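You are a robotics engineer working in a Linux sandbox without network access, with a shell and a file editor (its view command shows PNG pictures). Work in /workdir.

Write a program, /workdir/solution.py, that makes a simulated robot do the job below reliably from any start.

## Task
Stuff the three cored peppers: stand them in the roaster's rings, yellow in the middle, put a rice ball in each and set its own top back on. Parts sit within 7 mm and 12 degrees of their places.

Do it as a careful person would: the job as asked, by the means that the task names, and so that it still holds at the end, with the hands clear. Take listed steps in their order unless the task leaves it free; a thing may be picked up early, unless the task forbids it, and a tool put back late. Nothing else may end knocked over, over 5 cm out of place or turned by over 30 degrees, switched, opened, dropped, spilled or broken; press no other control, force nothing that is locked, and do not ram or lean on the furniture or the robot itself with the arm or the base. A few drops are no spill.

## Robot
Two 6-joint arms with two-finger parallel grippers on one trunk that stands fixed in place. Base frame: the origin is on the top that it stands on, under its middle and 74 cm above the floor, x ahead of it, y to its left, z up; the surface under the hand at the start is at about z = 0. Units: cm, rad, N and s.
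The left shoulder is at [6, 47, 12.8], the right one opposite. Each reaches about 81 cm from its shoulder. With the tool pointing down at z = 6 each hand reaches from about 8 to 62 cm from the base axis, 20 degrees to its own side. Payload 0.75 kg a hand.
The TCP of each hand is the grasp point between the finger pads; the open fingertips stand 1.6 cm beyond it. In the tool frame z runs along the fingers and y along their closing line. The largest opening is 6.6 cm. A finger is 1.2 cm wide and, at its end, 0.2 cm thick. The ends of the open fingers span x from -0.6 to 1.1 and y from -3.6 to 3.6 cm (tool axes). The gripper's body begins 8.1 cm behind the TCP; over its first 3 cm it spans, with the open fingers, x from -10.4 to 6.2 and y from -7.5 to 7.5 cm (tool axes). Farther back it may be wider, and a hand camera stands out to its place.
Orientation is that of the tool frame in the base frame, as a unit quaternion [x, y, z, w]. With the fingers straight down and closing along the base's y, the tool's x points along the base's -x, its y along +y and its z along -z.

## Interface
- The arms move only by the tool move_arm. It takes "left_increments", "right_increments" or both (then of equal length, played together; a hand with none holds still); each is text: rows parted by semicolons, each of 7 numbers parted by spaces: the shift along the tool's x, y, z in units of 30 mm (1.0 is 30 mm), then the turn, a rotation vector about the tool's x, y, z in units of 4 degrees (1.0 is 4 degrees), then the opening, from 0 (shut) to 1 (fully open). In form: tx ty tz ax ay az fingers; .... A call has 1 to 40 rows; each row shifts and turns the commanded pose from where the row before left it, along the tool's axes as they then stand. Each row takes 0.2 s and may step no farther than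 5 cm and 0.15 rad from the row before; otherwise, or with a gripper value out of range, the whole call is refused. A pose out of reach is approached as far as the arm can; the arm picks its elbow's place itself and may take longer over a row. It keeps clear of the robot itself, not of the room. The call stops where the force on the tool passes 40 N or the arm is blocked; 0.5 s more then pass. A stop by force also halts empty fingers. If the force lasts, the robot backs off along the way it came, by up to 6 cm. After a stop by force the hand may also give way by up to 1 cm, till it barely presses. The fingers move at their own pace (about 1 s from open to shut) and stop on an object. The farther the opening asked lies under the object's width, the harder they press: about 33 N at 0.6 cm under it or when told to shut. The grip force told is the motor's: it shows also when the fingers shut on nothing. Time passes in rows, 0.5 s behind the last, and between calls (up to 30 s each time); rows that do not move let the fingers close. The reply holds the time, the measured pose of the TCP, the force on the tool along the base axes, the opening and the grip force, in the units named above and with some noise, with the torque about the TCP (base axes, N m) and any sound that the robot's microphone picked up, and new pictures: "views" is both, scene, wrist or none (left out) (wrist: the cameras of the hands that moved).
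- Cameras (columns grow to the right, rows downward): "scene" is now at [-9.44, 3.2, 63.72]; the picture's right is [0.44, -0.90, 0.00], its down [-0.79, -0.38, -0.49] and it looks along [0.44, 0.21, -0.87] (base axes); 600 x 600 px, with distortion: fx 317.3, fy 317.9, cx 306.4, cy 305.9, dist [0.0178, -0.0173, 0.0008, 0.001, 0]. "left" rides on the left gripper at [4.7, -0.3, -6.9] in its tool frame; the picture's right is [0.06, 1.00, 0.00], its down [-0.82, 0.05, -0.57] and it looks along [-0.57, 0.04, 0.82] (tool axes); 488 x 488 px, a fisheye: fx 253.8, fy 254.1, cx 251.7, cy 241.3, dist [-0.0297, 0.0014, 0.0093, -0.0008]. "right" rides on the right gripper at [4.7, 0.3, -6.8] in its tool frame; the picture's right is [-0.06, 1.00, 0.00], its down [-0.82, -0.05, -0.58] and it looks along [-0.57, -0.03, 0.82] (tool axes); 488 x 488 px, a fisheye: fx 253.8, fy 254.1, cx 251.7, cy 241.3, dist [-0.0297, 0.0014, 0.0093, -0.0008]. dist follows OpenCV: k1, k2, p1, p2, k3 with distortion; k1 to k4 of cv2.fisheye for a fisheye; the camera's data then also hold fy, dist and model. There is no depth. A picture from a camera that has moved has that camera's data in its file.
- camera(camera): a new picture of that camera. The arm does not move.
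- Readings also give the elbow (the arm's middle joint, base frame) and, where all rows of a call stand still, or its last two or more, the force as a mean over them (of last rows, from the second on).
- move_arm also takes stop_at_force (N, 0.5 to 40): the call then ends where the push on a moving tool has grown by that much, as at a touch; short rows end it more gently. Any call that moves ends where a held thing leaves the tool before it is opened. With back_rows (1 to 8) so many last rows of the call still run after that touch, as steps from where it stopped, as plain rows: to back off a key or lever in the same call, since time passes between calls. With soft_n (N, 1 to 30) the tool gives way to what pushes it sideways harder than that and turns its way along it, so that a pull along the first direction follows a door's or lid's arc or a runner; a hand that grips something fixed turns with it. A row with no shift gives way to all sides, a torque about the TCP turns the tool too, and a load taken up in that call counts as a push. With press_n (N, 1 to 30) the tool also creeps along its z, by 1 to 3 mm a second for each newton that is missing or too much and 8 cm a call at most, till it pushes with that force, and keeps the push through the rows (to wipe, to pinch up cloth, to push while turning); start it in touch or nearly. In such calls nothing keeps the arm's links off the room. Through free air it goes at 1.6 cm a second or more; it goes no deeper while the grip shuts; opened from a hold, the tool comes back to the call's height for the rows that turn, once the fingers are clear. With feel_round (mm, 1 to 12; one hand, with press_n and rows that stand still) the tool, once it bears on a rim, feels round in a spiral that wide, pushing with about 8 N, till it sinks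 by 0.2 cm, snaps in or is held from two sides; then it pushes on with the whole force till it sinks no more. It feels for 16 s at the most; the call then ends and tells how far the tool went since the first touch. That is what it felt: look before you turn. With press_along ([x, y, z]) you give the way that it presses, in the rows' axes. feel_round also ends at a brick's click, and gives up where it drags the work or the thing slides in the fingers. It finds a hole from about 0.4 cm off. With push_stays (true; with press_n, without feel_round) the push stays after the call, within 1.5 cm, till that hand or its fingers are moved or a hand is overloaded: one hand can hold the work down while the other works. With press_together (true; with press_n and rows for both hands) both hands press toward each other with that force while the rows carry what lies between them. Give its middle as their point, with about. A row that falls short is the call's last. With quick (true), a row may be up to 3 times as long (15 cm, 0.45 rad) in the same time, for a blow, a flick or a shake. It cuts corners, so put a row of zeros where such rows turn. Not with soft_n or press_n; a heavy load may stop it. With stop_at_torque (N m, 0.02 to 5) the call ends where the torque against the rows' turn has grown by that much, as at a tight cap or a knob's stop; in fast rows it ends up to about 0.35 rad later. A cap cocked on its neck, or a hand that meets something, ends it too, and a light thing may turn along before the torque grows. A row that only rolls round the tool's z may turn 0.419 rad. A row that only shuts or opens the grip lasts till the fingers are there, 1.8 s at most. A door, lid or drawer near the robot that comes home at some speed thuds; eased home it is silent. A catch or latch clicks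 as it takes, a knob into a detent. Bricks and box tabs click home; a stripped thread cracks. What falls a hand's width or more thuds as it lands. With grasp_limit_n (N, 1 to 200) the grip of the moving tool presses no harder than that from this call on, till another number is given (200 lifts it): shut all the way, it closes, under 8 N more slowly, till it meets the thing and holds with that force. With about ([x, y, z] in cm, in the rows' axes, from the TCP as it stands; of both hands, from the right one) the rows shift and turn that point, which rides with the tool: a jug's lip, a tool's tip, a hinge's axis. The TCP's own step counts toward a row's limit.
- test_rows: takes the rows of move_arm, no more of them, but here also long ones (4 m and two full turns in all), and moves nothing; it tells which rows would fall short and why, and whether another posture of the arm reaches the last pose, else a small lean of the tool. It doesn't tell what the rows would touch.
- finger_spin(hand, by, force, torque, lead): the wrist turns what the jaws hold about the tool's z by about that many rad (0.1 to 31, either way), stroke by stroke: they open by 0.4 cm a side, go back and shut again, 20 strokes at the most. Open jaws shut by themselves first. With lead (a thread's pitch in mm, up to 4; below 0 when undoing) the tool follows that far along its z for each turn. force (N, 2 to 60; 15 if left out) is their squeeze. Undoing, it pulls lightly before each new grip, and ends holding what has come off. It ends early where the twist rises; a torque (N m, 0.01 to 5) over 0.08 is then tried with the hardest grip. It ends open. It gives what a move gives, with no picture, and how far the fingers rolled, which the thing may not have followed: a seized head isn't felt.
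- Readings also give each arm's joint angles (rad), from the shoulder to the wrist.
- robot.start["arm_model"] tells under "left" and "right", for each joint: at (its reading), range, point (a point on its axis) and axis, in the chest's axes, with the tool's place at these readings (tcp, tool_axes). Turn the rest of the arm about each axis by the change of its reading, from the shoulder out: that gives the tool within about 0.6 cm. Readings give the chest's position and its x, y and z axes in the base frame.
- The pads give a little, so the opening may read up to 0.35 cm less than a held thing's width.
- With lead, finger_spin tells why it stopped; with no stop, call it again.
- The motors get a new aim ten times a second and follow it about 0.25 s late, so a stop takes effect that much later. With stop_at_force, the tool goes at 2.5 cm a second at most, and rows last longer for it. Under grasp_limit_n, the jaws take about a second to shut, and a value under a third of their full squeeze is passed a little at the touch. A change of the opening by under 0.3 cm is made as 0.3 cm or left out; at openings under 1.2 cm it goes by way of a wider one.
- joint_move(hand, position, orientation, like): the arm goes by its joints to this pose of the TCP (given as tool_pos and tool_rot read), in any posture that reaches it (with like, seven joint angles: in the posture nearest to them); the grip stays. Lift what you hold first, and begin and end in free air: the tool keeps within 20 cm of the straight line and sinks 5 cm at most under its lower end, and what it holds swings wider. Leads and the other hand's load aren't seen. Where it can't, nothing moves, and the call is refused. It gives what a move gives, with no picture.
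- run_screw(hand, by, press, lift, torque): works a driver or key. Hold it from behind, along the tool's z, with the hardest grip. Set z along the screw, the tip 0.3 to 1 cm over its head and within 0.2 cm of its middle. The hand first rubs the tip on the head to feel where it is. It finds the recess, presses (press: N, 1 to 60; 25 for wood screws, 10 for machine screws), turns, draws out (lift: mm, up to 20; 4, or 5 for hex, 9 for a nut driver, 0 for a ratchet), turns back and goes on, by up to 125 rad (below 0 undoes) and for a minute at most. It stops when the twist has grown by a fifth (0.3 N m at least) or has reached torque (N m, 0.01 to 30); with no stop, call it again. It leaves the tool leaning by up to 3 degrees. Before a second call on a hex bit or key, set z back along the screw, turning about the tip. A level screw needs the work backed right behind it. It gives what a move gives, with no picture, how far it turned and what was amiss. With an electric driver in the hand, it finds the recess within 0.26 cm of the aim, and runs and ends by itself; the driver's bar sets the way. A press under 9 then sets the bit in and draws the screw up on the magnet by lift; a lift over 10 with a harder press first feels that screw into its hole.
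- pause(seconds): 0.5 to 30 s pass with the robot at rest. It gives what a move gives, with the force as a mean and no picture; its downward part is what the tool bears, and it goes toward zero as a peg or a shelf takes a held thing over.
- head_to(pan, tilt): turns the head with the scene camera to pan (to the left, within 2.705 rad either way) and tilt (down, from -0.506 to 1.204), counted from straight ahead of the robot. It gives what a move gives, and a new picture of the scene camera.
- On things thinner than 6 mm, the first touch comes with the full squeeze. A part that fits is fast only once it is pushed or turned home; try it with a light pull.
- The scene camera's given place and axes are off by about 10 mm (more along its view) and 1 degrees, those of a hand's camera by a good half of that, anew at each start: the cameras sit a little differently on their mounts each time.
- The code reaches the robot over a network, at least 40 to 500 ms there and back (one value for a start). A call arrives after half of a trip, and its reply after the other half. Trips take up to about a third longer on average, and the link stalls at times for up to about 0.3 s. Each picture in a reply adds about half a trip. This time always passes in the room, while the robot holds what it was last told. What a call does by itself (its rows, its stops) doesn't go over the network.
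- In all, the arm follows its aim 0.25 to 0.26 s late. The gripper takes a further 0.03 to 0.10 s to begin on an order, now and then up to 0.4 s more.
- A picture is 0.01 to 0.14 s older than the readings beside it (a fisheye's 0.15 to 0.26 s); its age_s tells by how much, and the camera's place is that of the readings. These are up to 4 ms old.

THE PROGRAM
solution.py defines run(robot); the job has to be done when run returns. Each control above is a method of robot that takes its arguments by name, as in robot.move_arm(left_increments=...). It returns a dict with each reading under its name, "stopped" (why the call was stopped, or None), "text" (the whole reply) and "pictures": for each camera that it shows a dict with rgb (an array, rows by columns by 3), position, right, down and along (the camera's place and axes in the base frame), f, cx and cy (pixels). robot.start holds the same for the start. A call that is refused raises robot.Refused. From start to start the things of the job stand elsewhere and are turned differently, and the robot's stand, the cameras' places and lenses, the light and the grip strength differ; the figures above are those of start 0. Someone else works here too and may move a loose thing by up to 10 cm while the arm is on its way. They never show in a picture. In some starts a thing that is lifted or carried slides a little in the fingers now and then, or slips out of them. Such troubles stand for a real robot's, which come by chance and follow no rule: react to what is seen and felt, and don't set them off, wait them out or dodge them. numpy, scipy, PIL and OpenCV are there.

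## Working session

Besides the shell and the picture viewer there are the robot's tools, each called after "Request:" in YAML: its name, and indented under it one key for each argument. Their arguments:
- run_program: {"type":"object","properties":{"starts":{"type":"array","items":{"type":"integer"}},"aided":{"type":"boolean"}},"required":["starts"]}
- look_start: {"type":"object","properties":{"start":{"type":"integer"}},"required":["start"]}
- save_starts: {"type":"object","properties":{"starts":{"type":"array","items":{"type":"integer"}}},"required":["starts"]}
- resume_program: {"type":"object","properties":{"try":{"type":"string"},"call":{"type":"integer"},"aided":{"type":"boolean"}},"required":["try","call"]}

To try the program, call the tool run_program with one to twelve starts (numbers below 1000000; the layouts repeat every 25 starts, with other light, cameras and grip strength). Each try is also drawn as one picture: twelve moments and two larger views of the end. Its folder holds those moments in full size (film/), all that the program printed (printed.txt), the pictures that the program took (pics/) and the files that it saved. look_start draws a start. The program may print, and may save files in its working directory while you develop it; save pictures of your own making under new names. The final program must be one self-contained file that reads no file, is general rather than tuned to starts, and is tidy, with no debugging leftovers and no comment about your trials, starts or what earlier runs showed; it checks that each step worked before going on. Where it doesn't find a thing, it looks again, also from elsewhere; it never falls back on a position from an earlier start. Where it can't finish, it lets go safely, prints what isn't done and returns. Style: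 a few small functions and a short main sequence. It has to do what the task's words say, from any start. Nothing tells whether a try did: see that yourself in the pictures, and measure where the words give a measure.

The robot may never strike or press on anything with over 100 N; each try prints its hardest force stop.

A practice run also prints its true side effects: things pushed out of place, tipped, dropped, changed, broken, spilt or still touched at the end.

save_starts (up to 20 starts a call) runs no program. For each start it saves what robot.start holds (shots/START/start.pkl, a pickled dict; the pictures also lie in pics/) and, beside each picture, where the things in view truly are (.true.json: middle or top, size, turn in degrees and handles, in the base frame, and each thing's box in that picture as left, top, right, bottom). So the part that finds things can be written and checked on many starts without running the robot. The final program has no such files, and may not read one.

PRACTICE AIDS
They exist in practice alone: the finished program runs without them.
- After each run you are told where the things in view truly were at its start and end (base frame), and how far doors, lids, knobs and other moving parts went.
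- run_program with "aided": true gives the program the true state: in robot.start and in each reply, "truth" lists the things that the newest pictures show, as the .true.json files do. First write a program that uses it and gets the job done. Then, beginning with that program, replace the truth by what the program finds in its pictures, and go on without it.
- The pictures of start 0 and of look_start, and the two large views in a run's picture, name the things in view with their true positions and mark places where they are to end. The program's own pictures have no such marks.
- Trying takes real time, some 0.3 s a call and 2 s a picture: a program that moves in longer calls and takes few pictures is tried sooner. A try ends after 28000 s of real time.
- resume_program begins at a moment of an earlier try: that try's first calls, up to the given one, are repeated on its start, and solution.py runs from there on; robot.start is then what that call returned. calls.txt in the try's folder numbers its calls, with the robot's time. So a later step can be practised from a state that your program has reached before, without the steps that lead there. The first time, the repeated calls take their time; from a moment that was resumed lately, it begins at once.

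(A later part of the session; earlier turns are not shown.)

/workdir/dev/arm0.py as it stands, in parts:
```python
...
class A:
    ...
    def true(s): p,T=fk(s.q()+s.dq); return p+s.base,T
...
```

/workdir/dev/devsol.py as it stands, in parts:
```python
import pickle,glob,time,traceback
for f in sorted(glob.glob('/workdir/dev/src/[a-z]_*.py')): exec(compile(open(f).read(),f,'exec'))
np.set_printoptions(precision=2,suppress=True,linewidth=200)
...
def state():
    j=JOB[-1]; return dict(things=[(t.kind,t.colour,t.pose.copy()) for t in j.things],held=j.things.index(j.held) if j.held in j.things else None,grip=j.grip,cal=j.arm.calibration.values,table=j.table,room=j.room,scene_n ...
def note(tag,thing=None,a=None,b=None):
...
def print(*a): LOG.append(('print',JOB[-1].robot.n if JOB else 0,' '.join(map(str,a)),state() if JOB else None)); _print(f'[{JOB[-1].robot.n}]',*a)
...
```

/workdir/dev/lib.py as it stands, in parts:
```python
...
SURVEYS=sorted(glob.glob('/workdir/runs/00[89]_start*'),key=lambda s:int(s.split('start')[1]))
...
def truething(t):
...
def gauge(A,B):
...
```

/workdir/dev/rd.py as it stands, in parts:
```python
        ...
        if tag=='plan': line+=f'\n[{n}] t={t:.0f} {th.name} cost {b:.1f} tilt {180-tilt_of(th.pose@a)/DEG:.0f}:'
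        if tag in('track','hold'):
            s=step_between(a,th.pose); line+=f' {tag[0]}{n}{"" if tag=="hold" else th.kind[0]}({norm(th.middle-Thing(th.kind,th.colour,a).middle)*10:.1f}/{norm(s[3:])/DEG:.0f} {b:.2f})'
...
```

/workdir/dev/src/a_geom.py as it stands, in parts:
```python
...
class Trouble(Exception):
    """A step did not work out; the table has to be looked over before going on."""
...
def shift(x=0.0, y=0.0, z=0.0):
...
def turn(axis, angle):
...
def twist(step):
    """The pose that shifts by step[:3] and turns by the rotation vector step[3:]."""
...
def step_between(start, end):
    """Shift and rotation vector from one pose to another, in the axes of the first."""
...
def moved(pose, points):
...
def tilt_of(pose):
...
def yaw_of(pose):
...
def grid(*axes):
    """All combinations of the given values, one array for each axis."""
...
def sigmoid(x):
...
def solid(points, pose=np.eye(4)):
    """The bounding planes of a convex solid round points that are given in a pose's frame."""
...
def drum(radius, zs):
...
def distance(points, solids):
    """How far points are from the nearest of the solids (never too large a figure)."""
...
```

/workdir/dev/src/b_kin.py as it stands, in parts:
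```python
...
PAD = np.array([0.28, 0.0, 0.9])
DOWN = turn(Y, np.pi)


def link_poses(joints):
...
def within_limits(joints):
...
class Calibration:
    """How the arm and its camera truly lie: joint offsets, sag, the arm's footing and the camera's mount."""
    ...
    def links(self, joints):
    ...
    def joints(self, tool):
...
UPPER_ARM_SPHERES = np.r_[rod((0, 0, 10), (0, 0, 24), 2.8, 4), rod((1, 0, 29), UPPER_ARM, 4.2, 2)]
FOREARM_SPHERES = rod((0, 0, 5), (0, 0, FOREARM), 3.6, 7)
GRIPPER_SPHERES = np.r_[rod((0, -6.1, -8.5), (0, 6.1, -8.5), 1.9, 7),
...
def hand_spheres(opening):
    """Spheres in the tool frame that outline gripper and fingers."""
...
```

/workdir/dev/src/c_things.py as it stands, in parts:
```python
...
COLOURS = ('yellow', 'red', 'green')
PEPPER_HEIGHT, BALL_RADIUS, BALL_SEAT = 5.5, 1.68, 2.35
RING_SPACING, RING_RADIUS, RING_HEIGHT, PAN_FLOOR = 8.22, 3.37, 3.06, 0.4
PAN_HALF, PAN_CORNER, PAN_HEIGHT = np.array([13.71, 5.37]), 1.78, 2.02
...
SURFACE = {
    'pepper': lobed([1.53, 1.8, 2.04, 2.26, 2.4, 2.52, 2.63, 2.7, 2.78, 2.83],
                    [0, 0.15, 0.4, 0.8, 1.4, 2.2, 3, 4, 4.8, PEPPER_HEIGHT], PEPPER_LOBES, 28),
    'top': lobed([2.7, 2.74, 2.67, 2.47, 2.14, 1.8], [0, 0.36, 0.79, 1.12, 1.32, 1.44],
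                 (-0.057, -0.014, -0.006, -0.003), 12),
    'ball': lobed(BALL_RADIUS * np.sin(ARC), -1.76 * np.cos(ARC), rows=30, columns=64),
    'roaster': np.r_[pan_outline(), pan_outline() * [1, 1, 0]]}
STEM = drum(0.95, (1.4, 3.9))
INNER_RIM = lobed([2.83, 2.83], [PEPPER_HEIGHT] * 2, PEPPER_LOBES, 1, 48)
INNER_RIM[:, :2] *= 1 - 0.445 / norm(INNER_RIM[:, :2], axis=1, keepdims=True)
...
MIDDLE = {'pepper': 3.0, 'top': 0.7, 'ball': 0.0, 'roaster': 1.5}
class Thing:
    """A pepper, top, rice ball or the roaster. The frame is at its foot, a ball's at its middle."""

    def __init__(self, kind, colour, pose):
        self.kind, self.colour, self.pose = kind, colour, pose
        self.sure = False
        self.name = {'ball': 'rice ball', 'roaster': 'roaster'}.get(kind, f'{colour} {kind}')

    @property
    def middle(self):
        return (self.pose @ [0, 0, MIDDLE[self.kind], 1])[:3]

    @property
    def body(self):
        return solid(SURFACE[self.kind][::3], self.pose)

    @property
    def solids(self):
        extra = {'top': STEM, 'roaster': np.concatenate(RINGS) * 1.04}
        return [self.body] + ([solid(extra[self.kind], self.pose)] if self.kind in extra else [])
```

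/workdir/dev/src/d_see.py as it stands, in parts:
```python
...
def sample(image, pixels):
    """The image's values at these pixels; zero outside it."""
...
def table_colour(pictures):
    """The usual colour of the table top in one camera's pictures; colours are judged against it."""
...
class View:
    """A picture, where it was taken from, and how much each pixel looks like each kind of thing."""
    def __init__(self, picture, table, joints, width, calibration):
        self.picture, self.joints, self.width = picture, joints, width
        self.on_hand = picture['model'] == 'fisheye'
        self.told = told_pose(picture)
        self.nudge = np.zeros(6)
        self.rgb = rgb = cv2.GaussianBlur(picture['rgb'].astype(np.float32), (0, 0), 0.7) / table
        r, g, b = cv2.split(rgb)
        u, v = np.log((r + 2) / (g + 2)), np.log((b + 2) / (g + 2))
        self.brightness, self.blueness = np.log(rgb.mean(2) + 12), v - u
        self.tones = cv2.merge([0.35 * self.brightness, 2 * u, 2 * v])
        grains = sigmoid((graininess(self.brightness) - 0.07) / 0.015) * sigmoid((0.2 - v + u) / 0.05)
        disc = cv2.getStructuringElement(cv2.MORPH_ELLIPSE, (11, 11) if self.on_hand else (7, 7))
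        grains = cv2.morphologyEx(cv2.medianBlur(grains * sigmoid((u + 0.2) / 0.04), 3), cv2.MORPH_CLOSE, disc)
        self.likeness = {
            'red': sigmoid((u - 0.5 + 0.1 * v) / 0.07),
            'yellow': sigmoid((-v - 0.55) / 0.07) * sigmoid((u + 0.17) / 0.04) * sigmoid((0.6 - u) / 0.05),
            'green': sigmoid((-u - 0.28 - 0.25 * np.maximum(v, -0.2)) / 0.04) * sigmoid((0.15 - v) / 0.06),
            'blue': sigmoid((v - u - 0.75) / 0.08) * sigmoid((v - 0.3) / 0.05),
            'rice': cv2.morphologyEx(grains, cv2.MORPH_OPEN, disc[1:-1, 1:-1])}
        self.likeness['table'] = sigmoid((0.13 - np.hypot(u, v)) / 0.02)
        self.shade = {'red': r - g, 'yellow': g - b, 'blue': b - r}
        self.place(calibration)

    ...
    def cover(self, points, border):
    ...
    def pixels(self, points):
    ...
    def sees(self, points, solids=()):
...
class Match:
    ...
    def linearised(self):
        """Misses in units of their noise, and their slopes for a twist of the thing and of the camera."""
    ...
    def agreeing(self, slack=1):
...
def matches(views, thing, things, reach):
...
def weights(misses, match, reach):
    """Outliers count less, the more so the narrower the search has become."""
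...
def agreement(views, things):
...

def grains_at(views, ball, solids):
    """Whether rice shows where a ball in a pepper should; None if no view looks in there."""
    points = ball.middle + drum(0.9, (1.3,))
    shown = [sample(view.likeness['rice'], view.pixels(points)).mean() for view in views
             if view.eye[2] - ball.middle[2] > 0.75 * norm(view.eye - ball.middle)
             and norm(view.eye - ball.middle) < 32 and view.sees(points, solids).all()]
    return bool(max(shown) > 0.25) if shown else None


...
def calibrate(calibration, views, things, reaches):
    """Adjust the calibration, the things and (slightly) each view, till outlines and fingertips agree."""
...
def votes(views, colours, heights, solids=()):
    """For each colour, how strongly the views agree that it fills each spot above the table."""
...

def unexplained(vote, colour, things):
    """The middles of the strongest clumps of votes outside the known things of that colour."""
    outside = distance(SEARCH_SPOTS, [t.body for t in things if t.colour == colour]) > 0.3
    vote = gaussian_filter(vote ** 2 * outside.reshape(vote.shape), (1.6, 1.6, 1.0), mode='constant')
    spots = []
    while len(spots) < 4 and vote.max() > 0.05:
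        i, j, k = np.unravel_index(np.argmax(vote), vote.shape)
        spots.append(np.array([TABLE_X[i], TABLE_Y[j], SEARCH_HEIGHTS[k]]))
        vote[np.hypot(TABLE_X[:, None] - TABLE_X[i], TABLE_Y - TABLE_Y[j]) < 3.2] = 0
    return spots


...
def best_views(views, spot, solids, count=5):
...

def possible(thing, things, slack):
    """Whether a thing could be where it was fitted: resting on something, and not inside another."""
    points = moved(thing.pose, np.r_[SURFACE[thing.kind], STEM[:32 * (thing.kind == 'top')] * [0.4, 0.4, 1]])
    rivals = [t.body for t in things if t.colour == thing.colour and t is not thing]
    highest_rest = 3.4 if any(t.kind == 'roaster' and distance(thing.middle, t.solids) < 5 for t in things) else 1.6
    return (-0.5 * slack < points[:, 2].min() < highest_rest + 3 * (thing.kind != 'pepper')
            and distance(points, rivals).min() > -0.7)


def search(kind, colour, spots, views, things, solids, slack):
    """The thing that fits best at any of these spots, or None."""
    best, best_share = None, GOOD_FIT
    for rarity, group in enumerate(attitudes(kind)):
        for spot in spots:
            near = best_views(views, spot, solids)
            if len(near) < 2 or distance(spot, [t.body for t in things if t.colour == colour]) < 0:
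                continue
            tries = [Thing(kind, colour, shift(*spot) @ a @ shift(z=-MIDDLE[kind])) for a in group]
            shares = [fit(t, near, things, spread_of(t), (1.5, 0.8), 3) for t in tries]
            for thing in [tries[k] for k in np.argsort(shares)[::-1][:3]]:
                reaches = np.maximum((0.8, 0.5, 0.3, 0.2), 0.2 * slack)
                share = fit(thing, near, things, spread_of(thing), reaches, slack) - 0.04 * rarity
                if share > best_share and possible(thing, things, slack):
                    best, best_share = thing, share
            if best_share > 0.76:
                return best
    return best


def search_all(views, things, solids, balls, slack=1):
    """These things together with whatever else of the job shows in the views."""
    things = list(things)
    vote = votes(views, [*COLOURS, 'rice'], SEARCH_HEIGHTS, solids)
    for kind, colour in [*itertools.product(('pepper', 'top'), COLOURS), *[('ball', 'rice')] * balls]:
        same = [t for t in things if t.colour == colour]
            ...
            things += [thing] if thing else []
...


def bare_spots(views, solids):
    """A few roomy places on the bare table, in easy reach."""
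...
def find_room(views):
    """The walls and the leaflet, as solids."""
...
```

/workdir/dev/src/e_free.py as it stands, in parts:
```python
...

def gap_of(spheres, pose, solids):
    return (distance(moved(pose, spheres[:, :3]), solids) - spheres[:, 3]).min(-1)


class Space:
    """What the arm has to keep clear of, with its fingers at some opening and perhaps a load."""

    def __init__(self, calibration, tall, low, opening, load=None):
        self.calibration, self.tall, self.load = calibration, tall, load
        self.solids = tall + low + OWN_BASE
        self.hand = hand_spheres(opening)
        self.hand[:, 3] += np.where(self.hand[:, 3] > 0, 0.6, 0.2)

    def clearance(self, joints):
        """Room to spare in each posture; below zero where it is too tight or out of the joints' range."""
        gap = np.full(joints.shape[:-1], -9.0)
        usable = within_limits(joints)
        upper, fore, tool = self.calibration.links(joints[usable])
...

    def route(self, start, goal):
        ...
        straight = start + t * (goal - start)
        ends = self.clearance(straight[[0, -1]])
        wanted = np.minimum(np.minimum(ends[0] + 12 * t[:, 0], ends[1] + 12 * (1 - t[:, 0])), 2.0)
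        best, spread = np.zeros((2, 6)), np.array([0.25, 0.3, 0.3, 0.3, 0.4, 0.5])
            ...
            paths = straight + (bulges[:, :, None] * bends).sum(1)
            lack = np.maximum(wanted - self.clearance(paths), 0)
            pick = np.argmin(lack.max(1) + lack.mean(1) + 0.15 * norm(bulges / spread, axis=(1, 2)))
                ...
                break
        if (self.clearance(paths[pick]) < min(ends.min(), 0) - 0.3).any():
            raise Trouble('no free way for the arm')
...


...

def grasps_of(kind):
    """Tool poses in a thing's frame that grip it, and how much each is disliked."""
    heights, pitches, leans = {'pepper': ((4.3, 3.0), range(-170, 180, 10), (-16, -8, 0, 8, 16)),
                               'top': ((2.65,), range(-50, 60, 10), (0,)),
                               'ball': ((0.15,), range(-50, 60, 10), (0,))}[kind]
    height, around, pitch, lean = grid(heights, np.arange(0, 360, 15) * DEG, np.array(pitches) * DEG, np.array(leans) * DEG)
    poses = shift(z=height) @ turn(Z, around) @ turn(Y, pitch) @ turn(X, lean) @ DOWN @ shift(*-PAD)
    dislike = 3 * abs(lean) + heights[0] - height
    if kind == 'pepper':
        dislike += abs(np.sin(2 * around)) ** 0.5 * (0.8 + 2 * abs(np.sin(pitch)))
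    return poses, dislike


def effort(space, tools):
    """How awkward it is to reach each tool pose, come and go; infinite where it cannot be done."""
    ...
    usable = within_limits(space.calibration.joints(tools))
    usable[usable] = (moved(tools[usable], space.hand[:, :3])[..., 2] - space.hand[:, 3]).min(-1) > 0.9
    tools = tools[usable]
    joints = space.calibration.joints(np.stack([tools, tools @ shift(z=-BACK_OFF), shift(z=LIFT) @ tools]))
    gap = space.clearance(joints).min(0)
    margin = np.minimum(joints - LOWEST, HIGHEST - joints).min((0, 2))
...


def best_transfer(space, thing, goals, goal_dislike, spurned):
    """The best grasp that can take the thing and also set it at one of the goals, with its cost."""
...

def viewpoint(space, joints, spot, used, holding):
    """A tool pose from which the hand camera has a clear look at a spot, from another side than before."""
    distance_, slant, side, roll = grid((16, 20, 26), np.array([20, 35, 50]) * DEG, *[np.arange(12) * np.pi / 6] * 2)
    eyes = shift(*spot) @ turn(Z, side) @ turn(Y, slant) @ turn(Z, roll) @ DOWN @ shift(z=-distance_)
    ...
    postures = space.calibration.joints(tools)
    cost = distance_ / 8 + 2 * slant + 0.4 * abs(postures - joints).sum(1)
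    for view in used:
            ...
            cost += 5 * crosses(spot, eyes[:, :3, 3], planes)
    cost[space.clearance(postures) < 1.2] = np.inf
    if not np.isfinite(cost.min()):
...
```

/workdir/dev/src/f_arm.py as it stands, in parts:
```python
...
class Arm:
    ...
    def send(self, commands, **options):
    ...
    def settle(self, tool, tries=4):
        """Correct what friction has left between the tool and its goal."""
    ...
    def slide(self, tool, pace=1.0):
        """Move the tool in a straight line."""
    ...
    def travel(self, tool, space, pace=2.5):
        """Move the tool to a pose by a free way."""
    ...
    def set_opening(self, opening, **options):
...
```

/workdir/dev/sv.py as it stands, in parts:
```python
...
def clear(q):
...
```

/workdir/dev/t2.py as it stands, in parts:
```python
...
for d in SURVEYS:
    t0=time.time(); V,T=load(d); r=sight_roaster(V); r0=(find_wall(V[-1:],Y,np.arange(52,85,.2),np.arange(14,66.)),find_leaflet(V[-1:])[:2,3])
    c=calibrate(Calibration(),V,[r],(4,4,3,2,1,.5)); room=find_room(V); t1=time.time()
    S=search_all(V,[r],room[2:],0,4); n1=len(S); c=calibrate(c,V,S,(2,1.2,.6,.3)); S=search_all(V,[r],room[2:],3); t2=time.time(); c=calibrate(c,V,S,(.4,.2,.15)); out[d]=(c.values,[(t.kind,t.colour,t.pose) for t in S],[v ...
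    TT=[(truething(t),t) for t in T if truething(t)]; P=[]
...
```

```bash
cd /workdir/dev; cat > ed.py <<'E'
def sub(f,a,b,count=1):
    p='/workdir/dev/src/'+f+'.py'; s=open(p).read(); assert s.count(a)>=1,('missing',a[:60]); assert count==0 or s.count(a)==count,('many',a[:60]); open(p,'w').write(s.replace(a,b))
def fn(f,name,new):
    """replace a def (function or method) by new text"""
    import re
    p='/workdir/dev/src/'+f+'.py'; L=open(p).read().split('\n'); idx=[i for i,l in enumerate(L) if re.match(r'\s*def '+name+r'\(',l)]; assert len(idx)==1,(name,idx)
    i=idx[0]; ind=len(L[i])-len(L[i].lstrip()); j=i+1
    while j<len(L) and (not L[j].strip() or len(L[j])-len(L[j].lstrip())>ind): j+=1
    while not L[j-1].strip(): j-=1
    if not new:
        while j<len(L) and not L[j].strip(): j+=1
    L[i:j]=new.strip('\n').split('\n') if new else []; open(p,'w').write('\n'.join(L))
E
python - <<'E'
from ed import *
sub('c_things',"STEM = drum(0.95, (1.4, 3.9))\n","""STEM = np.r_[drum(0.9, (1.4,)), drum(1.2, (3.9,))]
STEM_END = np.array([0, 0.75, 3.78])
STEM_GRIP = shift(z=1.5) @ turn(X, -18 * DEG) @ shift(z=1.3)
""")
sub('c_things',"        self.sure = False\n","        self.well_seen = self.accepted = self.filled = False\n        self.tries = 0\n")
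sub('c_things','''    """A pepper, top, rice ball or the roaster. The frame is at its foot, a ball's at its middle."""''','''    """A pepper, top, loose rice ball or the roaster. The frame is at its foot, a ball's at its middle."""''')
sub('d_see',"""        self.likeness['table'] = sigmoid((0.13 - np.hypot(u, v)) / 0.02)
""","""        self.likeness['table'] = sigmoid((0.13 - np.hypot(u, v)) / 0.02)
        self.likeness['stem end'] = np.exp(-0.5 * ((u + 0.135) / 0.06) ** 2 - 0.5 * ((v + 0.19) / 0.14) ** 2)
""")
fn('d_see','fit','''
def fit(thing, views, things, spread, reaches=(0.8, 0.4, 0.2, 0.15), slack=1, pivot=np.eye(4)):
    """Fit a thing's pose, known to within spread about a pivot; gives the share of its outline that then agrees."""
    axes = pivot[:3, :3]
    lever = np.block([[axes, np.cross(pivot[:3, 3], axes.T).T], [0 * axes, axes]])
    prior, stiffness, found = thing.pose @ pivot, 1 / np.square(spread), []
    for reach in reaches:
        found = matches(views, thing, things, reach)
        for _ in range(3):
            normal, pull = np.diag(stiffness), stiffness * step_between(thing.pose @ pivot, prior)
            for match in found:
                misses, slopes, _ = match.linearised()
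                weighted = (slopes @ lever).T * weights(misses, match, reach)
                normal, pull = normal + weighted @ slopes @ lever, pull - weighted @ misses
            thing.pose = thing.pose @ pivot @ twist(np.linalg.solve(normal, pull)) @ inv(pivot)
    return sum(m.agreeing(slack) for m in found) / (sum(m.expected for m in found) + 4 * len(views))
''')
fn('d_see','grains_at','''
def look_into(pepper, views, things):
    """Note whether a pepper holds a rice ball, if any view shows its inside."""
    points = moved(pepper.pose, drum(0.9, (BALL_SEAT + 1.3,)))
    covers = [s for t in things if t.kind != 'roaster' and t is not pepper for s in t.solids]
    eyes = [(inv(pepper.pose) @ view.pose)[:3, 3] - [0, 0, BALL_SEAT] for view in views]
    shown = [sample(view.likeness['rice'], view.pixels(points)).mean() for view, eye in zip(views, eyes)
             if 0.75 * norm(eye) < eye[2] and norm(eye) < 32 and view.sees(points, covers).all()]
    note('into', pepper, shown)
    if shown:
        pepper.filled = bool(max(shown) > 0.25)


def face_stem(top, views):
    """Turn a top's frame by quarter turns, so that its stem leans along y."""
    ends = moved(top.pose @ QUARTERS, STEM_END + drum(0.15, (0,)))
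    pale = sum(sample(view.likeness['stem end'] * view.free, view.pixels(ends)).mean(1) for view in views)
    top.pose = top.pose @ QUARTERS[np.argmax(pale)]
''')
sub('b_kin',"DOWN = turn(Y, np.pi)\n","DOWN = turn(Y, np.pi)\nQUARTERS = turn(Z, np.arange(4) * np.pi / 2)\n")
fn('d_see','sight_roaster','''
def sight_roaster(views, solids=()):
    """The roaster, placed where a patch of its size on the table is bluest."""
    blue = votes(views, ['blue'], [1.0], solids)['blue'][..., 0].astype(np.float32)
    offsets = box(*[np.arange(-22, 23) * 0.8] * 2, (0,))
    yaws, scores = np.arange(0, 180, 4) * DEG, []
    for yaw in yaws:
        outside = (abs(moved(turn(Z, -yaw), offsets)[:, :2]) - PAN_HALF).max(1).reshape(45, 45)
        shape = (outside < 0) - 0.7 * (abs(outside - 1.5) <= 1.5)
        scores.append(cv2.filter2D(blue, -1, shape / (outside < 0).sum(), borderType=cv2.BORDER_CONSTANT))
    k, i, j = np.unravel_index(np.argmax(scores), np.shape(scores))
    return Thing('roaster', 'blue', shift(TABLE_X[i], TABLE_Y[j]) @ turn(Z, yaws[k]))
''')
sub('d_see',"""    outside = distance(SEARCH_SPOTS, [t.body for t in things if t.colour == colour]) > 0.3
""","""    outside = distance(SEARCH_SPOTS, rivals(colour, things)) > 0.3
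""")
sub('d_see','''def unexplained(vote, colour, things):
    """The middles of the strongest clumps of votes outside the known things of that colour."""''','''def rivals(colour, things):
    """The bodies of the known things that would account for this colour."""
    return [t.body for t in things if t.colour == colour or (colour, t.kind) == ('rice', 'pepper')]


def unexplained(vote, colour, things):
    """The middles of the strongest clumps of votes outside the known things."""''')
fn('d_see','possible','''
def possible(thing, things, slack):
    """Whether a thing could be where it was fitted: resting on something, and not inside another."""
    points = moved(thing.pose, np.r_[SURFACE[thing.kind], [STEM_END * [0, 0, thing.kind == 'top']]])
    highest_rest = 3.4 if any(t.kind == 'roaster' and distance(thing.middle, t.solids) < 5 for t in things) else 1.6
    return (-0.5 * slack < points[:, 2].min() < highest_rest + 3 * (thing.kind != 'pepper')
            and distance(points, rivals(thing.colour, things)).min() > -0.7)
''')
sub('d_see',"distance(spot, [t.body for t in things if t.colour == colour]) < 0","distance(spot, rivals(colour, things)) < 0")
fn('d_see','search_all','''
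def search_all(views, things, solids, slack=1):
    """These things together with whatever else of the job shows in the views."""
    things = list(things)
    vote = votes(views, [*COLOURS, 'rice'], SEARCH_HEIGHTS, solids)

    def add(kind, colour):
        thing = search(kind, colour, unexplained(vote[colour], colour, things), views, things, solids, slack)
        if thing and kind == 'top':
            face_stem(thing, best_views(views, thing.middle, solids))
        things.extend([thing] if thing else [])

    for kind, colour in lacking(things):
        if kind in ('pepper', 'top'):
            add(kind, colour)
    if slack == 1:
        for pepper in [t for t in things if t.kind == 'pepper']:
            look_into(pepper, views, things)
        for _ in range(lacking(things).count(('ball', 'rice'))):
            add('ball', 'rice')
    return things
''')
sub('d_see','''def search_all(''','''def lacking(things):
    """Kind and colour of the things that are not among these."""
    known = [(t.kind, t.colour) for t in things]
    balls = sum(t.kind == 'ball' or t.filled for t in things)
    return [w for w in itertools.product(('pepper', 'top'), COLOURS) if w not in known] + [('ball', 'rice')] * (3 - balls)


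def search_all(''')
fn('e_free','grasps_of','''
def grasps_of(kind):
    """Tool poses in a thing's frame that grip it, and how much each is disliked."""
    spots, pitches, leans = {'pepper': (shift(z=[4.3, 3.0]), range(-170, 180, 10), (-16, -8, 0, 8, 16)),
                             'top': (STEM_GRIP[None], range(-62, 70, 10), (0,)),
                             'ball': (shift(z=[0.15]), range(-50, 60, 10), (0,))}[kind]
    spot, around, pitch, lean = grid(range(len(spots)), np.arange(0, 360, 15) * DEG, np.array(pitches) * DEG, np.array(leans) * DEG)
    poses = spots[spot] @ turn(Z, around) @ turn(Y, pitch) @ turn(X, lean) @ DOWN @ shift(*-PAD)
    askew = {'pepper': abs(np.sin(2 * around)) ** 0.5 * (0.8 + 2 * abs(np.sin(pitch))), 'top': 2 * abs(np.cos(around)), 'ball': 0}
    return poses, 3 * abs(lean) + 1.3 * spot + askew[kind]
''')
sub('e_free','''    def __init__(self, calibration, tall, low, opening, load=None):
        self.calibration, self.tall, self.load = calibration, tall, load
        self.solids = tall + low + OWN_BASE
        self.hand = hand_spheres(opening)
        self.hand[:, 3] += np.where(self.hand[:, 3] > 0, 0.6, 0.2)
''','''    def __init__(self, calibration, tall, low, opening, load=None):
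        self.calibration, self.tall, self.solids = calibration, tall, tall + low + OWN_BASE
        self.hand = hand_spheres(opening)
        self.hand[:, 3] += np.where(self.hand[:, 3] > 0, 0.6, 0.2)
        self.moving = self.hand if load is None else np.r_[self.hand, load]

    def height(self, tool):
        """How high above the table the lowest part of hand and load is."""
        return (moved(tool, self.moving[:, :3])[..., 2] - self.moving[:, 3]).min(-1)
''')
fn('e_free','clearance','''
    def clearance(self, joints, floor=0.0):
        """Room to spare in each posture; below zero where it is too tight or out of the joints' range."""
        gap = np.full(joints.shape[:-1], -9.0)
        usable = within_limits(joints)
        upper, fore, tool = self.calibration.links(joints[usable])
        gap[usable] = np.min([gap_of(UPPER_ARM_SPHERES, upper, self.tall) - 1, gap_of(FOREARM_SPHERES, fore, self.tall) - 1,
                              gap_of(self.moving, tool, self.solids), self.height(tool) - floor,
                              gap_of(self.hand, inv(upper) @ tool, [UPPER_ARM_BOX])], 0)
        return gap
''')
sub('e_free',"""        ends = self.clearance(straight[[0, -1]])
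""","""        floor = min(*self.height(self.calibration.tool(straight[[0, -1]])), CRUISING_HEIGHT) - 2
        ends = self.clearance(straight[[0, -1]], floor)
""")
sub('e_free',"wanted - self.clearance(paths)","wanted - self.clearance(paths, floor)")
sub('e_free',"(self.clearance(paths[pick]) <","(self.clearance(paths[pick], floor) <")
fn('e_free','floor','')
sub('e_free',"def gap_of(","CRUISING_HEIGHT = 9.0\n\n\ndef gap_of(")
sub('b_kin',"FOREARM_SPHERES = rod(","UPPER_ARM_BOX = solid(box((-2.5, 2.5), (-3.5, 3.5), (0, 32)))\nFOREARM_SPHERES = rod(")
sub('e_free',"""(moved(tools[usable], space.hand[:, :3])[..., 2] - space.hand[:, 3]).min(-1) > 0.9""","space.height(tools[usable]) > 0.9")
sub('e_free',"gap = space.clearance(joints).min(0)","gap = space.clearance(joints, -9).min(0)")
sub('e_free',"def viewpoint(space, joints, spot, used, holding):","def viewpoint(space, joints, spot, used, holding, wanted):")
sub('e_free',"cost = distance_ / 8 + 2 * slant","cost = abs(distance_ - wanted) / 8 + 2 * slant")
sub('e_free',"grid((16, 20, 26), np.array([20, 35, 50])","grid((16, 20, 26, 32), np.array([20, 35, 50])")
sub('e_free',"cost[space.clearance(postures) < 1.2]","cost[space.clearance(postures, CRUISING_HEIGHT - 1.2) < 1.2]")
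E
cat > src/g_job.py <<'E'
# ---------------------------------------------------------------- knowing the table

# Tool poses (x, y, z, then yaw, pitch and lean in degrees) that show the arm's work area from many sides.
ROUND = [shift(x, y, z) @ turn(Z, yaw * DEG) @ turn(Y, pitch * DEG) @ turn(X, lean * DEG) @ DOWN
         for x, y, z, yaw, pitch, lean in (
             (41, 31, 20, -90, 30, 0), (27, 46, 18, -120, 20, -20), (27, 52, 19, -75, 30, -10),
             (41, 51, 20, -90, 20, 20), (47, 46, 17, 10, -10, 0), (49, 45, 20, 150, 20, 0),
             (25, 14, 15, 105, 40, 0), (38, 5, 17, 90, 30, 10), (22, 4, 20, -15, 20, -30),
             (12, 17, 21, -75, 10, 10), (12, 20, 18, 150, 40, -30), (29, 8, 19, -180, 20, -10))]
NEARBY = {'pepper': [0.5, 0.5, 0.1, 0.03, 0.03, 0.3], 'top': [0.5, 0.5, 0.1, 0.03, 0.03, 0.3],
          'ball': [0.5, 0.5, 0.04, 0.001, 0.001, 0.001], 'roaster': [1, 1, 0.03, 0.003, 0.003, 0.2]}
IN_HAND = {'pepper': [0.3, 0.15, 0.3, 0.08, 0.15, 0.1], 'top': [0.12, 0.08, 0.12, 0.08, 0.1, 0.15],
           'ball': [0.2, 0.2, 0.1, 0.001, 0.001, 0.001]}


class Table:
    """What is known about the things on the table, and the looking that keeps it true."""

    def __init__(self, robot):
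        self.robot, self.arm = robot, Arm(robot)
        self.things, self.room, self.round_views = [], [], []
        self.tint, self.scene_tint, self.scene_nudge = None, None, np.zeros(6)
        self.held, self.grip = None, None

    def get(self, kind, colour=None):
        return next((t for t in self.things if t.kind == kind and colour in (None, t.colour)), None)

    def cover_of(self, pepper):
        """The top that lies on this pepper, if any."""
        mouth = moved(pepper.pose, np.array([[0, 0, PEPPER_HEIGHT + 0.7]]))
        return next((t for t in self.things if t.kind == 'top' and t is not self.held and norm(t.middle - mouth) < 2.5), None)

    def space(self, opening=None, ignoring=None):
        """The arm's surroundings, for the present opening and load unless told otherwise."""
        low = [s for t in self.things if t not in (self.held, ignoring) for s in t.solids]
        load = None
        if self.held and self.held is not ignoring:
            spheres = LOAD_SPHERES[self.held.kind]
            load = np.c_[moved(self.grip, spheres[:, :3]), spheres[:, 3]]
        return Space(self.arm.calibration, self.room + [HEAD_POLE], low, opening or self.arm.width, load)

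    def look(self):
        picture = self.arm.picture()
        if self.held:
            self.held.pose = self.arm.tool @ self.grip
        return View(picture, self.tint, self.arm.joints, self.arm.width, self.arm.calibration)

    def overview(self):
        picture = self.robot.camera(camera='scene')['pictures']['scene']
        if self.scene_tint is None:
            self.scene_tint = table_colour([picture])
        view = View(picture, self.scene_tint, self.arm.joints, self.arm.width, self.arm.calibration)
        view.nudge = self.scene_nudge
        view.place(self.arm.calibration)
        return view

    def look_from(self, tool):
        self.arm.travel(tool, self.space())
        view = self.look()
        if self.held:
            view.cover(moved(self.held.pose, SURFACE[self.held.kind]), 25)
        return view

    def look_at(self, spot, count, used=(), away=16):
        """These views, and so many more of a spot from other sides."""
        views = list(used)
        for _ in range(count):
            views.append(self.look_from(viewpoint(self.space(), self.arm.joints, spot, views, self.held, away)))
        return views

    def get_bearings(self):
        """Make a round of pictures, calibrate on them, and find the room and the things."""
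        shots = []
        for tool in ROUND:
            self.arm.travel(tool, self.space())
            shots.append((self.arm.picture(), self.arm.joints, self.arm.width))
        self.tint = table_colour([picture for picture, _, _ in shots])
        views = [View(picture, self.tint, joints, width, self.arm.calibration) for picture, joints, width in shots]
        views.append(self.overview())
        roaster = sight_roaster(views)
        calibration = calibrate(self.arm.calibration, views, [roaster], (4, 4, 3, 2, 1, 0.5))
        room = find_room(views)
        calibration = calibrate(calibration, views, search_all(views, [roaster], room, slack=4), (2, 1.2, 0.6, 0.3))
        things = search_all(views, [roaster], room)
        calibration = calibrate(calibration, views, things, (0.4, 0.2, 0.15))
        if len(things) < 6 or min(agreement(views, things), agreement(views[:-1], [roaster])) < 0.5:
            raise Trouble('the pictures of the round do not agree')
        self.arm.calibration, self.scene_nudge = calibration, views[-1].nudge
        self.things, self.room, self.round_views = things, find_room(views), views
        self.clear_up_doubts(views)

    def survey(self, spot):
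        """Look over the table again: round the spot where something went amiss, and if need be everywhere."""
        views = self.look_at(spot, 3, away=26) + [self.overview()]
        if not self.recheck(views) or lacking(self.things):
            self.round_views = [self.look_from(tool) for tool in ROUND] + [self.overview()]
            views = views + self.round_views
            if not self.recheck(views):
                raise Trouble('the roaster is not found')
        self.clear_up_doubts(views)

    def recheck(self, views):
        """Keep what these views confirm or cannot show, and search them for the rest; false without the roaster."""
        roaster = self.get('roaster')
        if not self.confirm(roaster, views) and not self.follow_roaster(views):
            return False
        for thing in sorted(self.things, key=lambda t: t.kind != 'top'):
            if thing not in (roaster, self.held) and not self.confirm(thing, views):
                if not (thing.kind == 'pepper' and self.cover_of(thing)):
                    self.things.remove(thing)
        self.things = search_all(views, self.things, self.room)
        return True

    def follow_roaster(self, views):
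        """Find the roaster at a new place, taking along what stands in it."""
        roaster = self.get('roaster')
        pose = sight_roaster(views, self.room).pose
        change = min(pose @ QUARTERS[::2] @ inv(roaster.pose), key=lambda c: abs(yaw_of(c)))
        load = [Thing(t.kind, t.colour, t.pose) for t in self.things if t is not self.held and t.over(roaster)]
        copy = Thing('roaster', 'blue', change @ roaster.pose)
        for thing in load:
            thing.pose = change @ thing.pose
        if fit(copy, [v for v in views if v.on_hand], load[1:], RESTING, (3, 2, 1, 0.5, 0.25, 0.15)) < 0.35:
            return False
        change = copy.pose @ inv(roaster.pose)
        for thing in [t for t in self.things if t is not self.held and t.over(roaster)]:
            thing.pose = change @ thing.pose
        return True

    def confirm(self, thing, views):
        """Refit a thing where it is believed to be; false if the views show that it is not there."""
        others = [s for t in self.things if t is not thing and t.kind != 'roaster' for s in t.solids]
        near = best_views([v for v in views if v.on_hand], thing.middle, self.room + others * (thing.kind == 'ball'), 6)
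        if sum(m.expected for m in matches(near, thing, self.things, 0.2)) < 14:
            return True
        before = thing.pose
        share = fit(thing, near, self.things, NEARBY[thing.kind])
        note('confirm', thing, before, share)
        if share < 0.38:
            thing.pose = before
        return share >= 0.38

    def clear_up_doubts(self, views):
        """Take a closer look at what was seen poorly, and at anything that might be a missing thing."""
        looked = []
        for _ in range(3):
            for thing in self.things:
                close = [v for v in best_views(views, thing.middle, self.room) if norm(v.eye - thing.middle) < 32]
                thing.well_seen |= (thing.kind == 'roaster' or len(close) >= (3 if tilt_of(thing.pose) > 0.5 else 2)
                                    or any(norm(spot - thing.middle) < 4 for spot in looked))
            spots = [t.middle for t in self.things if not t.well_seen]
            for colour in sorted({colour for _, colour in lacking(self.things)}):
                hints = unexplained(votes(views, [colour], SEARCH_HEIGHTS, self.room)[colour], colour, self.things)
                spots += [hint for hint in hints if all(norm(hint - spot) > 4 for spot in spots + looked)][:1]
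            if not spots:
                return
            for spot in spots:
                views = views + self.look_at(spot, 3)
            looked += spots
            self.things = search_all(views, [t for t in self.things if t.well_seen], self.room)

    def track(self, thing, views):
        """Measure a thing afresh from close by."""
        before = thing.pose
        share = fit(thing, views, self.things, NEARBY[thing.kind], (1.0, 0.5, 0.25, 0.15))
        note('track', thing, before, share)
        if share < 0.42 or norm((thing.pose - before)[:3, 3]) > 1.5:
            thing.pose = before
            raise Trouble(f'the {thing.name} is not where it was')

    def check_hold(self):
        """Look how the held thing lies in the fingers now, and that the roaster has stayed put; gives the view."""
        view, thing = self.look(), self.held
        if not self.holds():
            raise Trouble(f'the {thing.name} is not held')
        before = thing.pose
        share = fit(thing, [view], self.things, IN_HAND[thing.kind], (1.0, 0.6, 0.3, 0.2, 0.15), pivot=inv(self.grip) @ shift(*PAD))
        note('hold', thing, before, share)
        if share < 0.35:
            thing.pose = before
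        self.grip = inv(self.arm.tool) @ thing.pose
        for match in matches([view], self.get('roaster'), self.things, 0.4):
            note('witness', match.thing, match.expected, match.agreeing(3) / match.expected)
            if match.expected > 40 and match.agreeing(3) < 0.2 * match.expected:
                raise Trouble('the roaster is not where it was')
        return view

    def holds(self):
        low, high = GRIP_WIDTH[self.held.kind]
        return low < self.arm.width < high


# ---------------------------------------------------------------- doing the job

AIMED_AT, GOOD_ENOUGH, ALLOWED = (0.36, 7 * DEG), (0.56, 10 * DEG), (0.7, 12 * DEG)


def misfit(thing, place):
    """How far a thing's middle is from a place's axis, how far above it, and by what angle it is off."""
    pose = inv(place) @ thing.pose
    middle = pose @ [0, 0, MIDDLE[thing.kind], 1]
    turned = (yaw_of(pose) + np.pi / 4) % (np.pi / 2) - np.pi / 4
    return np.hypot(*middle[:2]), pose[2, 3], np.hypot(tilt_of(pose), turned)


def mouth_of(pepper):
    return shift(*(pepper.pose @ [0, 0, PEPPER_HEIGHT, 1])[:3]) @ turn(Z, yaw_of(pepper.pose))


class Job(Table):
    """Where the things belong, and the steps that bring them there."""

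    def __init__(self, robot):
        super().__init__(robot)
        self.spurned = []

    def rings(self, colour):
        """Places in the roaster that are right for this pepper and not taken by another."""
        places = self.get('roaster').pose @ shift(RING_SPACING * np.array([0] if colour == 'yellow' else [-1, 1]), z=PAN_FLOOR)
        others = [t for t in self.things if t.kind == 'pepper' and t.colour != colour and t is not self.held]
        return np.array([p for p in places if all(misfit(t, p)[0] > 2 for t in others)] or places)

    def in_place(self, thing, tolerance):
        pepper = thing and self.get('pepper', thing.colour)
        if not pepper or thing is self.held:
            return False
        places = self.rings(thing.colour) if thing is pepper else [mouth_of(pepper)]
        return any(aside < tolerance[0] and abs(above) < 0.6 and turned < tolerance[1]
                   for aside, above, turned in (misfit(thing, place) for place in places))

    def support(self, thing):
        """What a thing goes into or onto; None while that is not ready for it."""
        if thing.kind == 'pepper':
            return self.get('roaster')
        peppers = [t for t in self.things if t.kind == 'pepper' and t.accepted]
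        if thing.kind == 'top':
            return next((t for t in peppers if t.colour == thing.colour and t.filled), None)
        return next((t for t in peppers if not t.filled), None)

    def next_thing(self):
        """What has to be moved next, or None when all is in place."""
        for thing in self.things:
            thing.accepted = self.in_place(thing, GOOD_ENOUGH if thing.accepted or thing.tries > 2 else AIMED_AT)
        for kind in ('pepper', 'ball', 'top'):
            due = [t for t in self.things if t.kind == kind and not t.accepted]
            covers = [self.cover_of(t) for t in self.things if t.kind == 'pepper' and not (t.accepted and t.filled)]
            due = [t for t in due if self.support(t)]
            if any(covers):
                return next(filter(None, covers))
            if due:
                return min(due, key=lambda t: (t.tries // 3, not t.over(self.get('roaster')), tilt_of(t.pose) < 45 * DEG))
            if kind in dict(lacking(self.things)):
                raise Trouble(f'a {kind} is not found')
        return None

    def goals(self, thing):
        """The poses in which a thing may be let go at its place, and how much each is disliked."""
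        if thing.kind == 'pepper':
            return (self.rings(thing.colour)[:, None] @ QUARTERS).reshape(-1, 4, 4), 0
        if thing.kind == 'top':
            return mouth_of(self.support(thing)) @ QUARTERS, 0
        height, around = grid((0.75, 1.1, 1.5), np.arange(12) * np.pi / 6)
        return mouth_of(self.support(thing)) @ shift(z=height) @ turn(Z, around), 2 * (height - 0.75)

    def rests(self, thing):
        """Poses on a bare part of the table in which a thing can be set down, to be taken anew."""
        spots = bare_spots(self.round_views, self.space(ignoring=thing).solids)
        around = turn(Z, np.arange(12) * np.pi / 6)
        poses = [spot @ around @ shift(z=BALL_RADIUS * (thing.kind == 'ball')) for spot in spots]
        dislike = [np.zeros(12 * len(spots))]
        for spot in spots if thing.kind == 'pepper' and tilt_of(thing.pose) > 45 * DEG else []:
            x, y = SHOULDER[:2] - spot[:2, 3]
            lying = spot @ turn(Z, np.arctan2(y, x)) @ shift(z=2.55) @ turn(Y, 81 * DEG) @ shift(z=-MIDDLE['pepper'])
            poses.append(lying @ QUARTERS)
            dislike.append(np.full(4, 3.5))
        return np.concatenate(poses), np.concatenate(dislike)

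    def plan(self, thing):
        """The grasp with which to take a thing: to its place if that can be done, else to a rest."""
        space = self.space(APPROACH_OPENING[thing.kind], thing)
        grasp, cost = best_transfer(space, thing, *self.goals(thing), self.spurned) if self.support(thing) else (None, np.inf)
        if cost > 7:
            other, other_cost = best_transfer(space, thing, *self.rests(thing), self.spurned)
            if other_cost + 4 < cost:
                grasp, cost = other, other_cost
        if grasp is None:
            raise Trouble(f'no way to take the {thing.name}')
        note('plan', thing, grasp, cost)
        return grasp

    def pick(self, thing):
        thing.tries += 1
        arm, grasp = self.arm, self.plan(thing)
        arm.set_opening(APPROACH_OPENING[thing.kind])
        arm.travel(thing.pose @ grasp @ shift(z=-BACK_OFF), self.space())
        self.track(thing, [self.look()])
        self.spurned.append(thing.pose @ grasp)
        arm.settle(thing.pose @ grasp @ shift(z=-BACK_OFF + 1), 2)
        arm.slide(thing.pose @ grasp)
        arm.settle(thing.pose @ grasp)
        self.track(thing, [self.look()])
        arm.settle(thing.pose @ grasp, 2)
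        if norm(step_between(arm.tool, thing.pose @ grasp)[:3]) > 0.45:
            raise Trouble(f'the hand does not get to the {thing.name}')
        arm.set_opening(0, grasp_limit_n=GRIP_FORCE[thing.kind])
        self.held, self.grip = thing, inv(arm.tool) @ thing.pose
        arm.slide(shift(z=LIFT) @ arm.tool)
        self.check_hold()
        self.spurned.pop()

    def choose(self, support):
        """Where to let the held thing go: gives a function for that pose, and the thing that it depends on."""
        thing = self.held
        space = self.space(min(self.arm.width + 0.8, FULL_OPENING), thing)
        if support:
            goals, dislike = self.goals(thing)
            tools = goals @ inv(self.grip)
            cost = effort(space, tools) + dislike + 0.1 * abs(self.arm.calibration.joints(tools) - self.arm.joints).sum(1)
            if cost.min() < 7:
                return lambda: self.goals(thing)[0][np.argmin(cost)], support
        rests, dislike = self.rests(thing)
        cost = effort(space, rests @ inv(self.grip)) + dislike
        if not np.isfinite(cost.min()):
            raise Trouble(f'nowhere to set the {thing.name} down')
        return lambda: rests[np.argmin(cost)], None

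    def put(self, aside=False):
        arm, thing = self.arm, self.held
        goal, support = self.choose(None if aside else self.support(thing))
        if support:
            self.go_to_sight(goal())
            self.track(support, [self.check_hold()])
        arm.travel(shift(z=LIFT * (1 if thing.kind == 'pepper' else 0.5)) @ goal() @ inv(self.grip), self.space(), 1.5)
        self.check_hold()
        arm.slide(shift(z=0.7) @ goal() @ inv(self.grip))
        arm.settle(shift(z=0.7) @ goal() @ inv(self.grip))
        self.check_hold()
        arm.settle(shift(z=0.08) @ goal() @ inv(self.grip), 2)
        thing.pose = arm.tool @ self.grip
        note('put', thing, goal(), step_between(thing.pose, goal()))
        arm.set_opening(arm.width + (0.7 if thing.kind == 'ball' else 1.4))
        thing.pose, self.held = goal(), None
        if support and thing.kind == 'ball':
            self.things.remove(thing)
        arm.slide(arm.tool @ shift(z=-BACK_OFF))
        arm.set_opening(FULL_OPENING)
        self.inspect(thing, support)

    def go_to_sight(self, goal):
        """Bring the held thing near its goal, so that the camera sees the goal past it."""
        tool = goal @ inv(self.grip)
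        tool[:3, 3] = goal[:3, 3] + [0, 0, RING_HEIGHT * (self.held.kind == 'pepper')]
        aside, ahead = grid((5.2, 3, 0), (9, 11, 14))
        tools, space = tool @ shift(-aside, 0, -ahead), self.space()
        free = space.clearance(self.arm.calibration.joints(tools))
        self.arm.travel(tools[np.argmax(np.minimum(free, 1.0))], space, 2.0)

    def inspect(self, thing, support):
        """See how a thing that was just let go has come to rest."""
        views = self.look_at(thing.middle, 1 + (thing.kind == 'top'), [self.look()])
        if support and thing.kind == 'ball':
            look_into(support, views, self.things)
            if not support.filled:
                raise Trouble('the rice ball is not in the pepper')
        else:
            self.track(thing, views)

    def back_off(self):
        """After a mishap: find out whether the thing is still held, and get the hand up and clear."""
        arm = self.arm
        arm.send([arm.command] * 6)
        if self.held and not self.holds():
            self.things.remove(self.held)
            self.held = None
        if not self.held:
            arm.set_opening(max(arm.width + 0.8, 2))
        if self.space().height(arm.tool) < CRUISING_HEIGHT:
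            ways = np.stack([shift(z=LIFT) @ arm.tool, arm.tool @ shift(z=-BACK_OFF)][::1 if self.held else -1])
            arm.slide(ways[np.argmax(np.minimum(self.space().clearance(arm.calibration.joints(ways)), 0.3))])
        if not self.held:
            arm.set_opening(FULL_OPENING)

    def final_check(self):
        """Look at the filled roaster from three sides; true if everything still sits right."""
        if not self.recheck(self.look_at(self.get('roaster').middle + [0, 0, 5], 3, away=20)):
            raise Trouble('the roaster is not where it was')
        return self.next_thing() is None

    def undone(self):
        peppers = [self.get('pepper', colour) for colour in COLOURS]
        return [f'{colour} pepper: {what}' for colour, pepper in zip(COLOURS, peppers) for what, done in (
            ('not in its ring', self.in_place(pepper, ALLOWED)),
            ('no rice ball', pepper and pepper.filled),
            ('top not on', self.in_place(self.get('top', colour), ALLOWED))) if not done]


def work(job):
    """Move one thing after another, looking over the table again after any mishap."""
    mishaps, upset = 0, False
    for _ in range(36):
        try:
            if upset:
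                spot = np.r_[job.arm.tool[:2, 3], 2]
                job.back_off()
                if job.things:
                    job.survey(spot)
            if not job.things:
                job.get_bearings()
            upset = False
            if not job.held:
                thing = job.next_thing()
                if thing is None:
                    if job.final_check():
                        return
                    continue
                job.pick(thing)
            job.put()
        except (Trouble, job.robot.Refused) as trouble:
            print(f'Looking again: {trouble}')
            mishaps, upset = mishaps + 1, True
            if mishaps > 4:
                return


def leave(job):
    """Set down whatever is still held, and take the hand away from the things."""
    for step in (job.back_off, lambda: job.held and job.put(aside=True), lambda: job.arm.travel(ROUND[0], job.space())):
        try:
            step()
        except (Trouble, job.robot.Refused) as trouble:
            print(f'While leaving: {trouble}')


def run(robot):
    robot.joint_move(hand='right', position=[32, -42, 25], orientation=[0, 1, 0, 0])
    job = Job(robot)
    work(job)
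    leave(job)
    print('Not done: ' + '; '.join(job.undone()) if job.undone() else 'Done.')
E
cat >> src/c_things.py <<'E'
E
python - <<'E'
from ed import *
sub('c_things','''        return [self.body] + ([solid(extra[self.kind], self.pose)] if self.kind in extra else [])
''','''        return [self.body] + ([solid(extra[self.kind], self.pose)] if self.kind in extra else [])

    def over(self, roaster):
        return (abs((inv(roaster.pose) @ [*self.middle, 1])[:2]) < PAN_HALF).all()
''')
E
sed -i 's/table=j.table/table=j.tint/; s/scene_table=j.scene_table/scene_table=j.scene_tint/' devsol.py
python - <<'E'
s=open('/workdir/dev/rd.py').read()
s=s.replace("        if tag in('track','hold'):","        if tag=='into': line+=f' in{np.round(a,1)}'\n        if tag=='witness' and b<.5: line+=f' W{n}({a},{b:.2f})'\n        if tag in('track','hold','confirm') and th:")
open('/workdir/dev/rd.py','w').write(s)
E
cat t2.py
```

```text
from lib import *
out={}
for d in SURVEYS:
    t0=time.time(); V,T=load(d); r=sight_roaster(V); r0=(find_wall(V[-1:],Y,np.arange(52,85,.2),np.arange(14,66.)),find_leaflet(V[-1:])[:2,3])
    c=calibrate(Calibration(),V,[r],(4,4,3,2,1,.5)); room=find_room(V); t1=time.time()
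    S=search_all(V,[r],room[2:],0,4); n1=len(S); c=calibrate(c,V,S,(2,1.2,.6,.3)); S=search_all(V,[r],room[2:],3); t2=time.time(); c=calibrate(c,V,S,(.4,.2,.15)); out[d]=(c.values,[(t.kind,t.colour,t.pose) for t in S],[v.nudge for v in V])
    TT=[(truething(t),t) for t in T if truething(t)]; P=[]
    for s in S:
        k=[x for x in TT if x[0].name==s.name]; P.append((s,*min(k,key=lambda x:norm(x[0].middle-s.middle))))
    U=[p for p in P if not p[2]['tilt']]; G=gauge(np.array([p[0].pose[:3,3] for p in U]),np.array([p[1].pose[:3,3] for p in U]))
    print(d[-7:],n1,len(S),f'{t2-t1:.0f}s',abs(fingertip_misses(V)(c)).max().round(1),end='')
    o=''
    for s,t,tr in P:
        M=matches(V,s,S,.15); sh=sum(m.agreeing() for m in M)/max(1,sum(m.expected for m in M)); e=((G@s.pose)[:3,3]-t.pose[:3,3])*10; y=(yaw_of(G@s.pose)/DEG-tr['yaw']+45)%90-45
        o+=f' {s.colour[0]}{s.kind[0]}{sh*10:.0f}'+(f"[T{tr['tilt']}>{tilt_of(s.pose)/DEG:.0f}]" if tr['tilt'] else f'({e[0]:.0f},{e[1]:.0f},{e[2]:.0f}'+(f' {y:.0f} {tilt_of(s.pose)/DEG:.0f})' if s.kind!='ball' else ')'))
    print(o)
pickle.dump(out,open('cal.pkl','wb'))
```

```bash
cd /workdir/dev; wc -l src/*; cat > t2.py <<'E'
import lib
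from lib import *
into=[]; lib.note=lambda tag,t,a=None,b=None: into.extend(a)
out={}
for d in SURVEYS:
    t0=time.time(); V,T=load(d); r=sight_roaster(V); r0=r.pose
    c=calibrate(Calibration(),V,[r],(4,4,3,2,1,.5)); room=find_room(V); t1=time.time()
    S=search_all(V,[r],room,4); n1=len(S); c=calibrate(c,V,S,(2,1.2,.6,.3)); into.clear(); S=search_all(V,[r],room); t2=time.time(); c=calibrate(c,V,S,(.4,.2,.15)); out[d]=(c.values,[(t.kind,t.colour,t.pose) for t in S],[v.nudge for v in V])
    TT=[(truething(t),t) for t in T if truething(t)]; P=[]
    for s in S:
        k=[x for x in TT if x[0].name==s.name]; P.append((s,*min(k,key=lambda x:norm(x[0].middle-s.middle))))
    U=[p for p in P if not p[2]['tilt']]; G=gauge(np.array([p[0].pose[:3,3] for p in U]),np.array([p[1].pose[:3,3] for p in U]))
    print(d[-7:],n1,len(S),f'{t2-t0:.0f}s r0 {norm((r0-r.pose)[:3,3]):.1f} into {max(into,default=-1):.2f} ag {agreement(V,S):.2f} {agreement(V[:-1],[r]):.2f}',
      'err',max(norm((G@s.pose-t.pose)[:2,3]) for s,t,tr in U).round(2),'stems',[round((yaw_of(G@s.pose)/DEG-tr['yaw']+180)%360-180) for s,t,tr in P if s.kind=='top'])
pickle.dump(out,open('cal.pkl','wb'))
E
timeout 560 python t2.py
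```

```text
  118 src/a_geom.py
  106 src/b_kin.py
   70 src/c_things.py
  551 src/d_see.py
  131 src/e_free.py
   96 src/f_arm.py
  439 src/g_job.py
 1511 total
_start1 7 10 11s r0 1.3 into 0.08 ag 0.82 0.71 err 0.11 stems [0, 0, 0]
_start3 7 10 7s r0 0.8 into 0.05 ag 0.86 0.75 err 0.11 stems [0, 0, -1]
_start5 7 10 7s r0 1.3 into 0.17 ag 0.87 0.79 err 0.11 stems [0, 0, 0]
_start6 7 10 12s r0 1.7 into 0.03 ag 0.81 0.71 err 0.2 stems [0, -1, 0]
start12 7 10 7s r0 0.2 into 0.16 ag 0.87 0.81 err 0.09 stems [0, 2, 0]
start14 7 10 11s r0 0.7 into 0.06 ag 0.82 0.67 err 0.11 stems [0, -1, 0]
start16 7 10 9s r0 1.7 into 0.04 ag 0.85 0.73 err 1.22 stems [0, 1, 1]
start17 7 10 10s r0 1.4 into 0.04 ag 0.83 0.78 err 0.14 stems [0, -1, 0]
start19 7 10 10s r0 3.5 into 0.09 ag 0.79 0.67 err 0.13 stems [1, 0, 0]
start20 7 10 7s r0 1.0 into 0.05 ag 0.89 0.86 err 0.16 stems [-1, -1, 0]
start24 7 10 10s r0 0.8 into 0.08 ag 0.88 0.83 err 0.11 stems [1, 0, 0]
```

```bash
cd /workdir; cp dev/devsol.py solution.py
```

```text
(no output)
```

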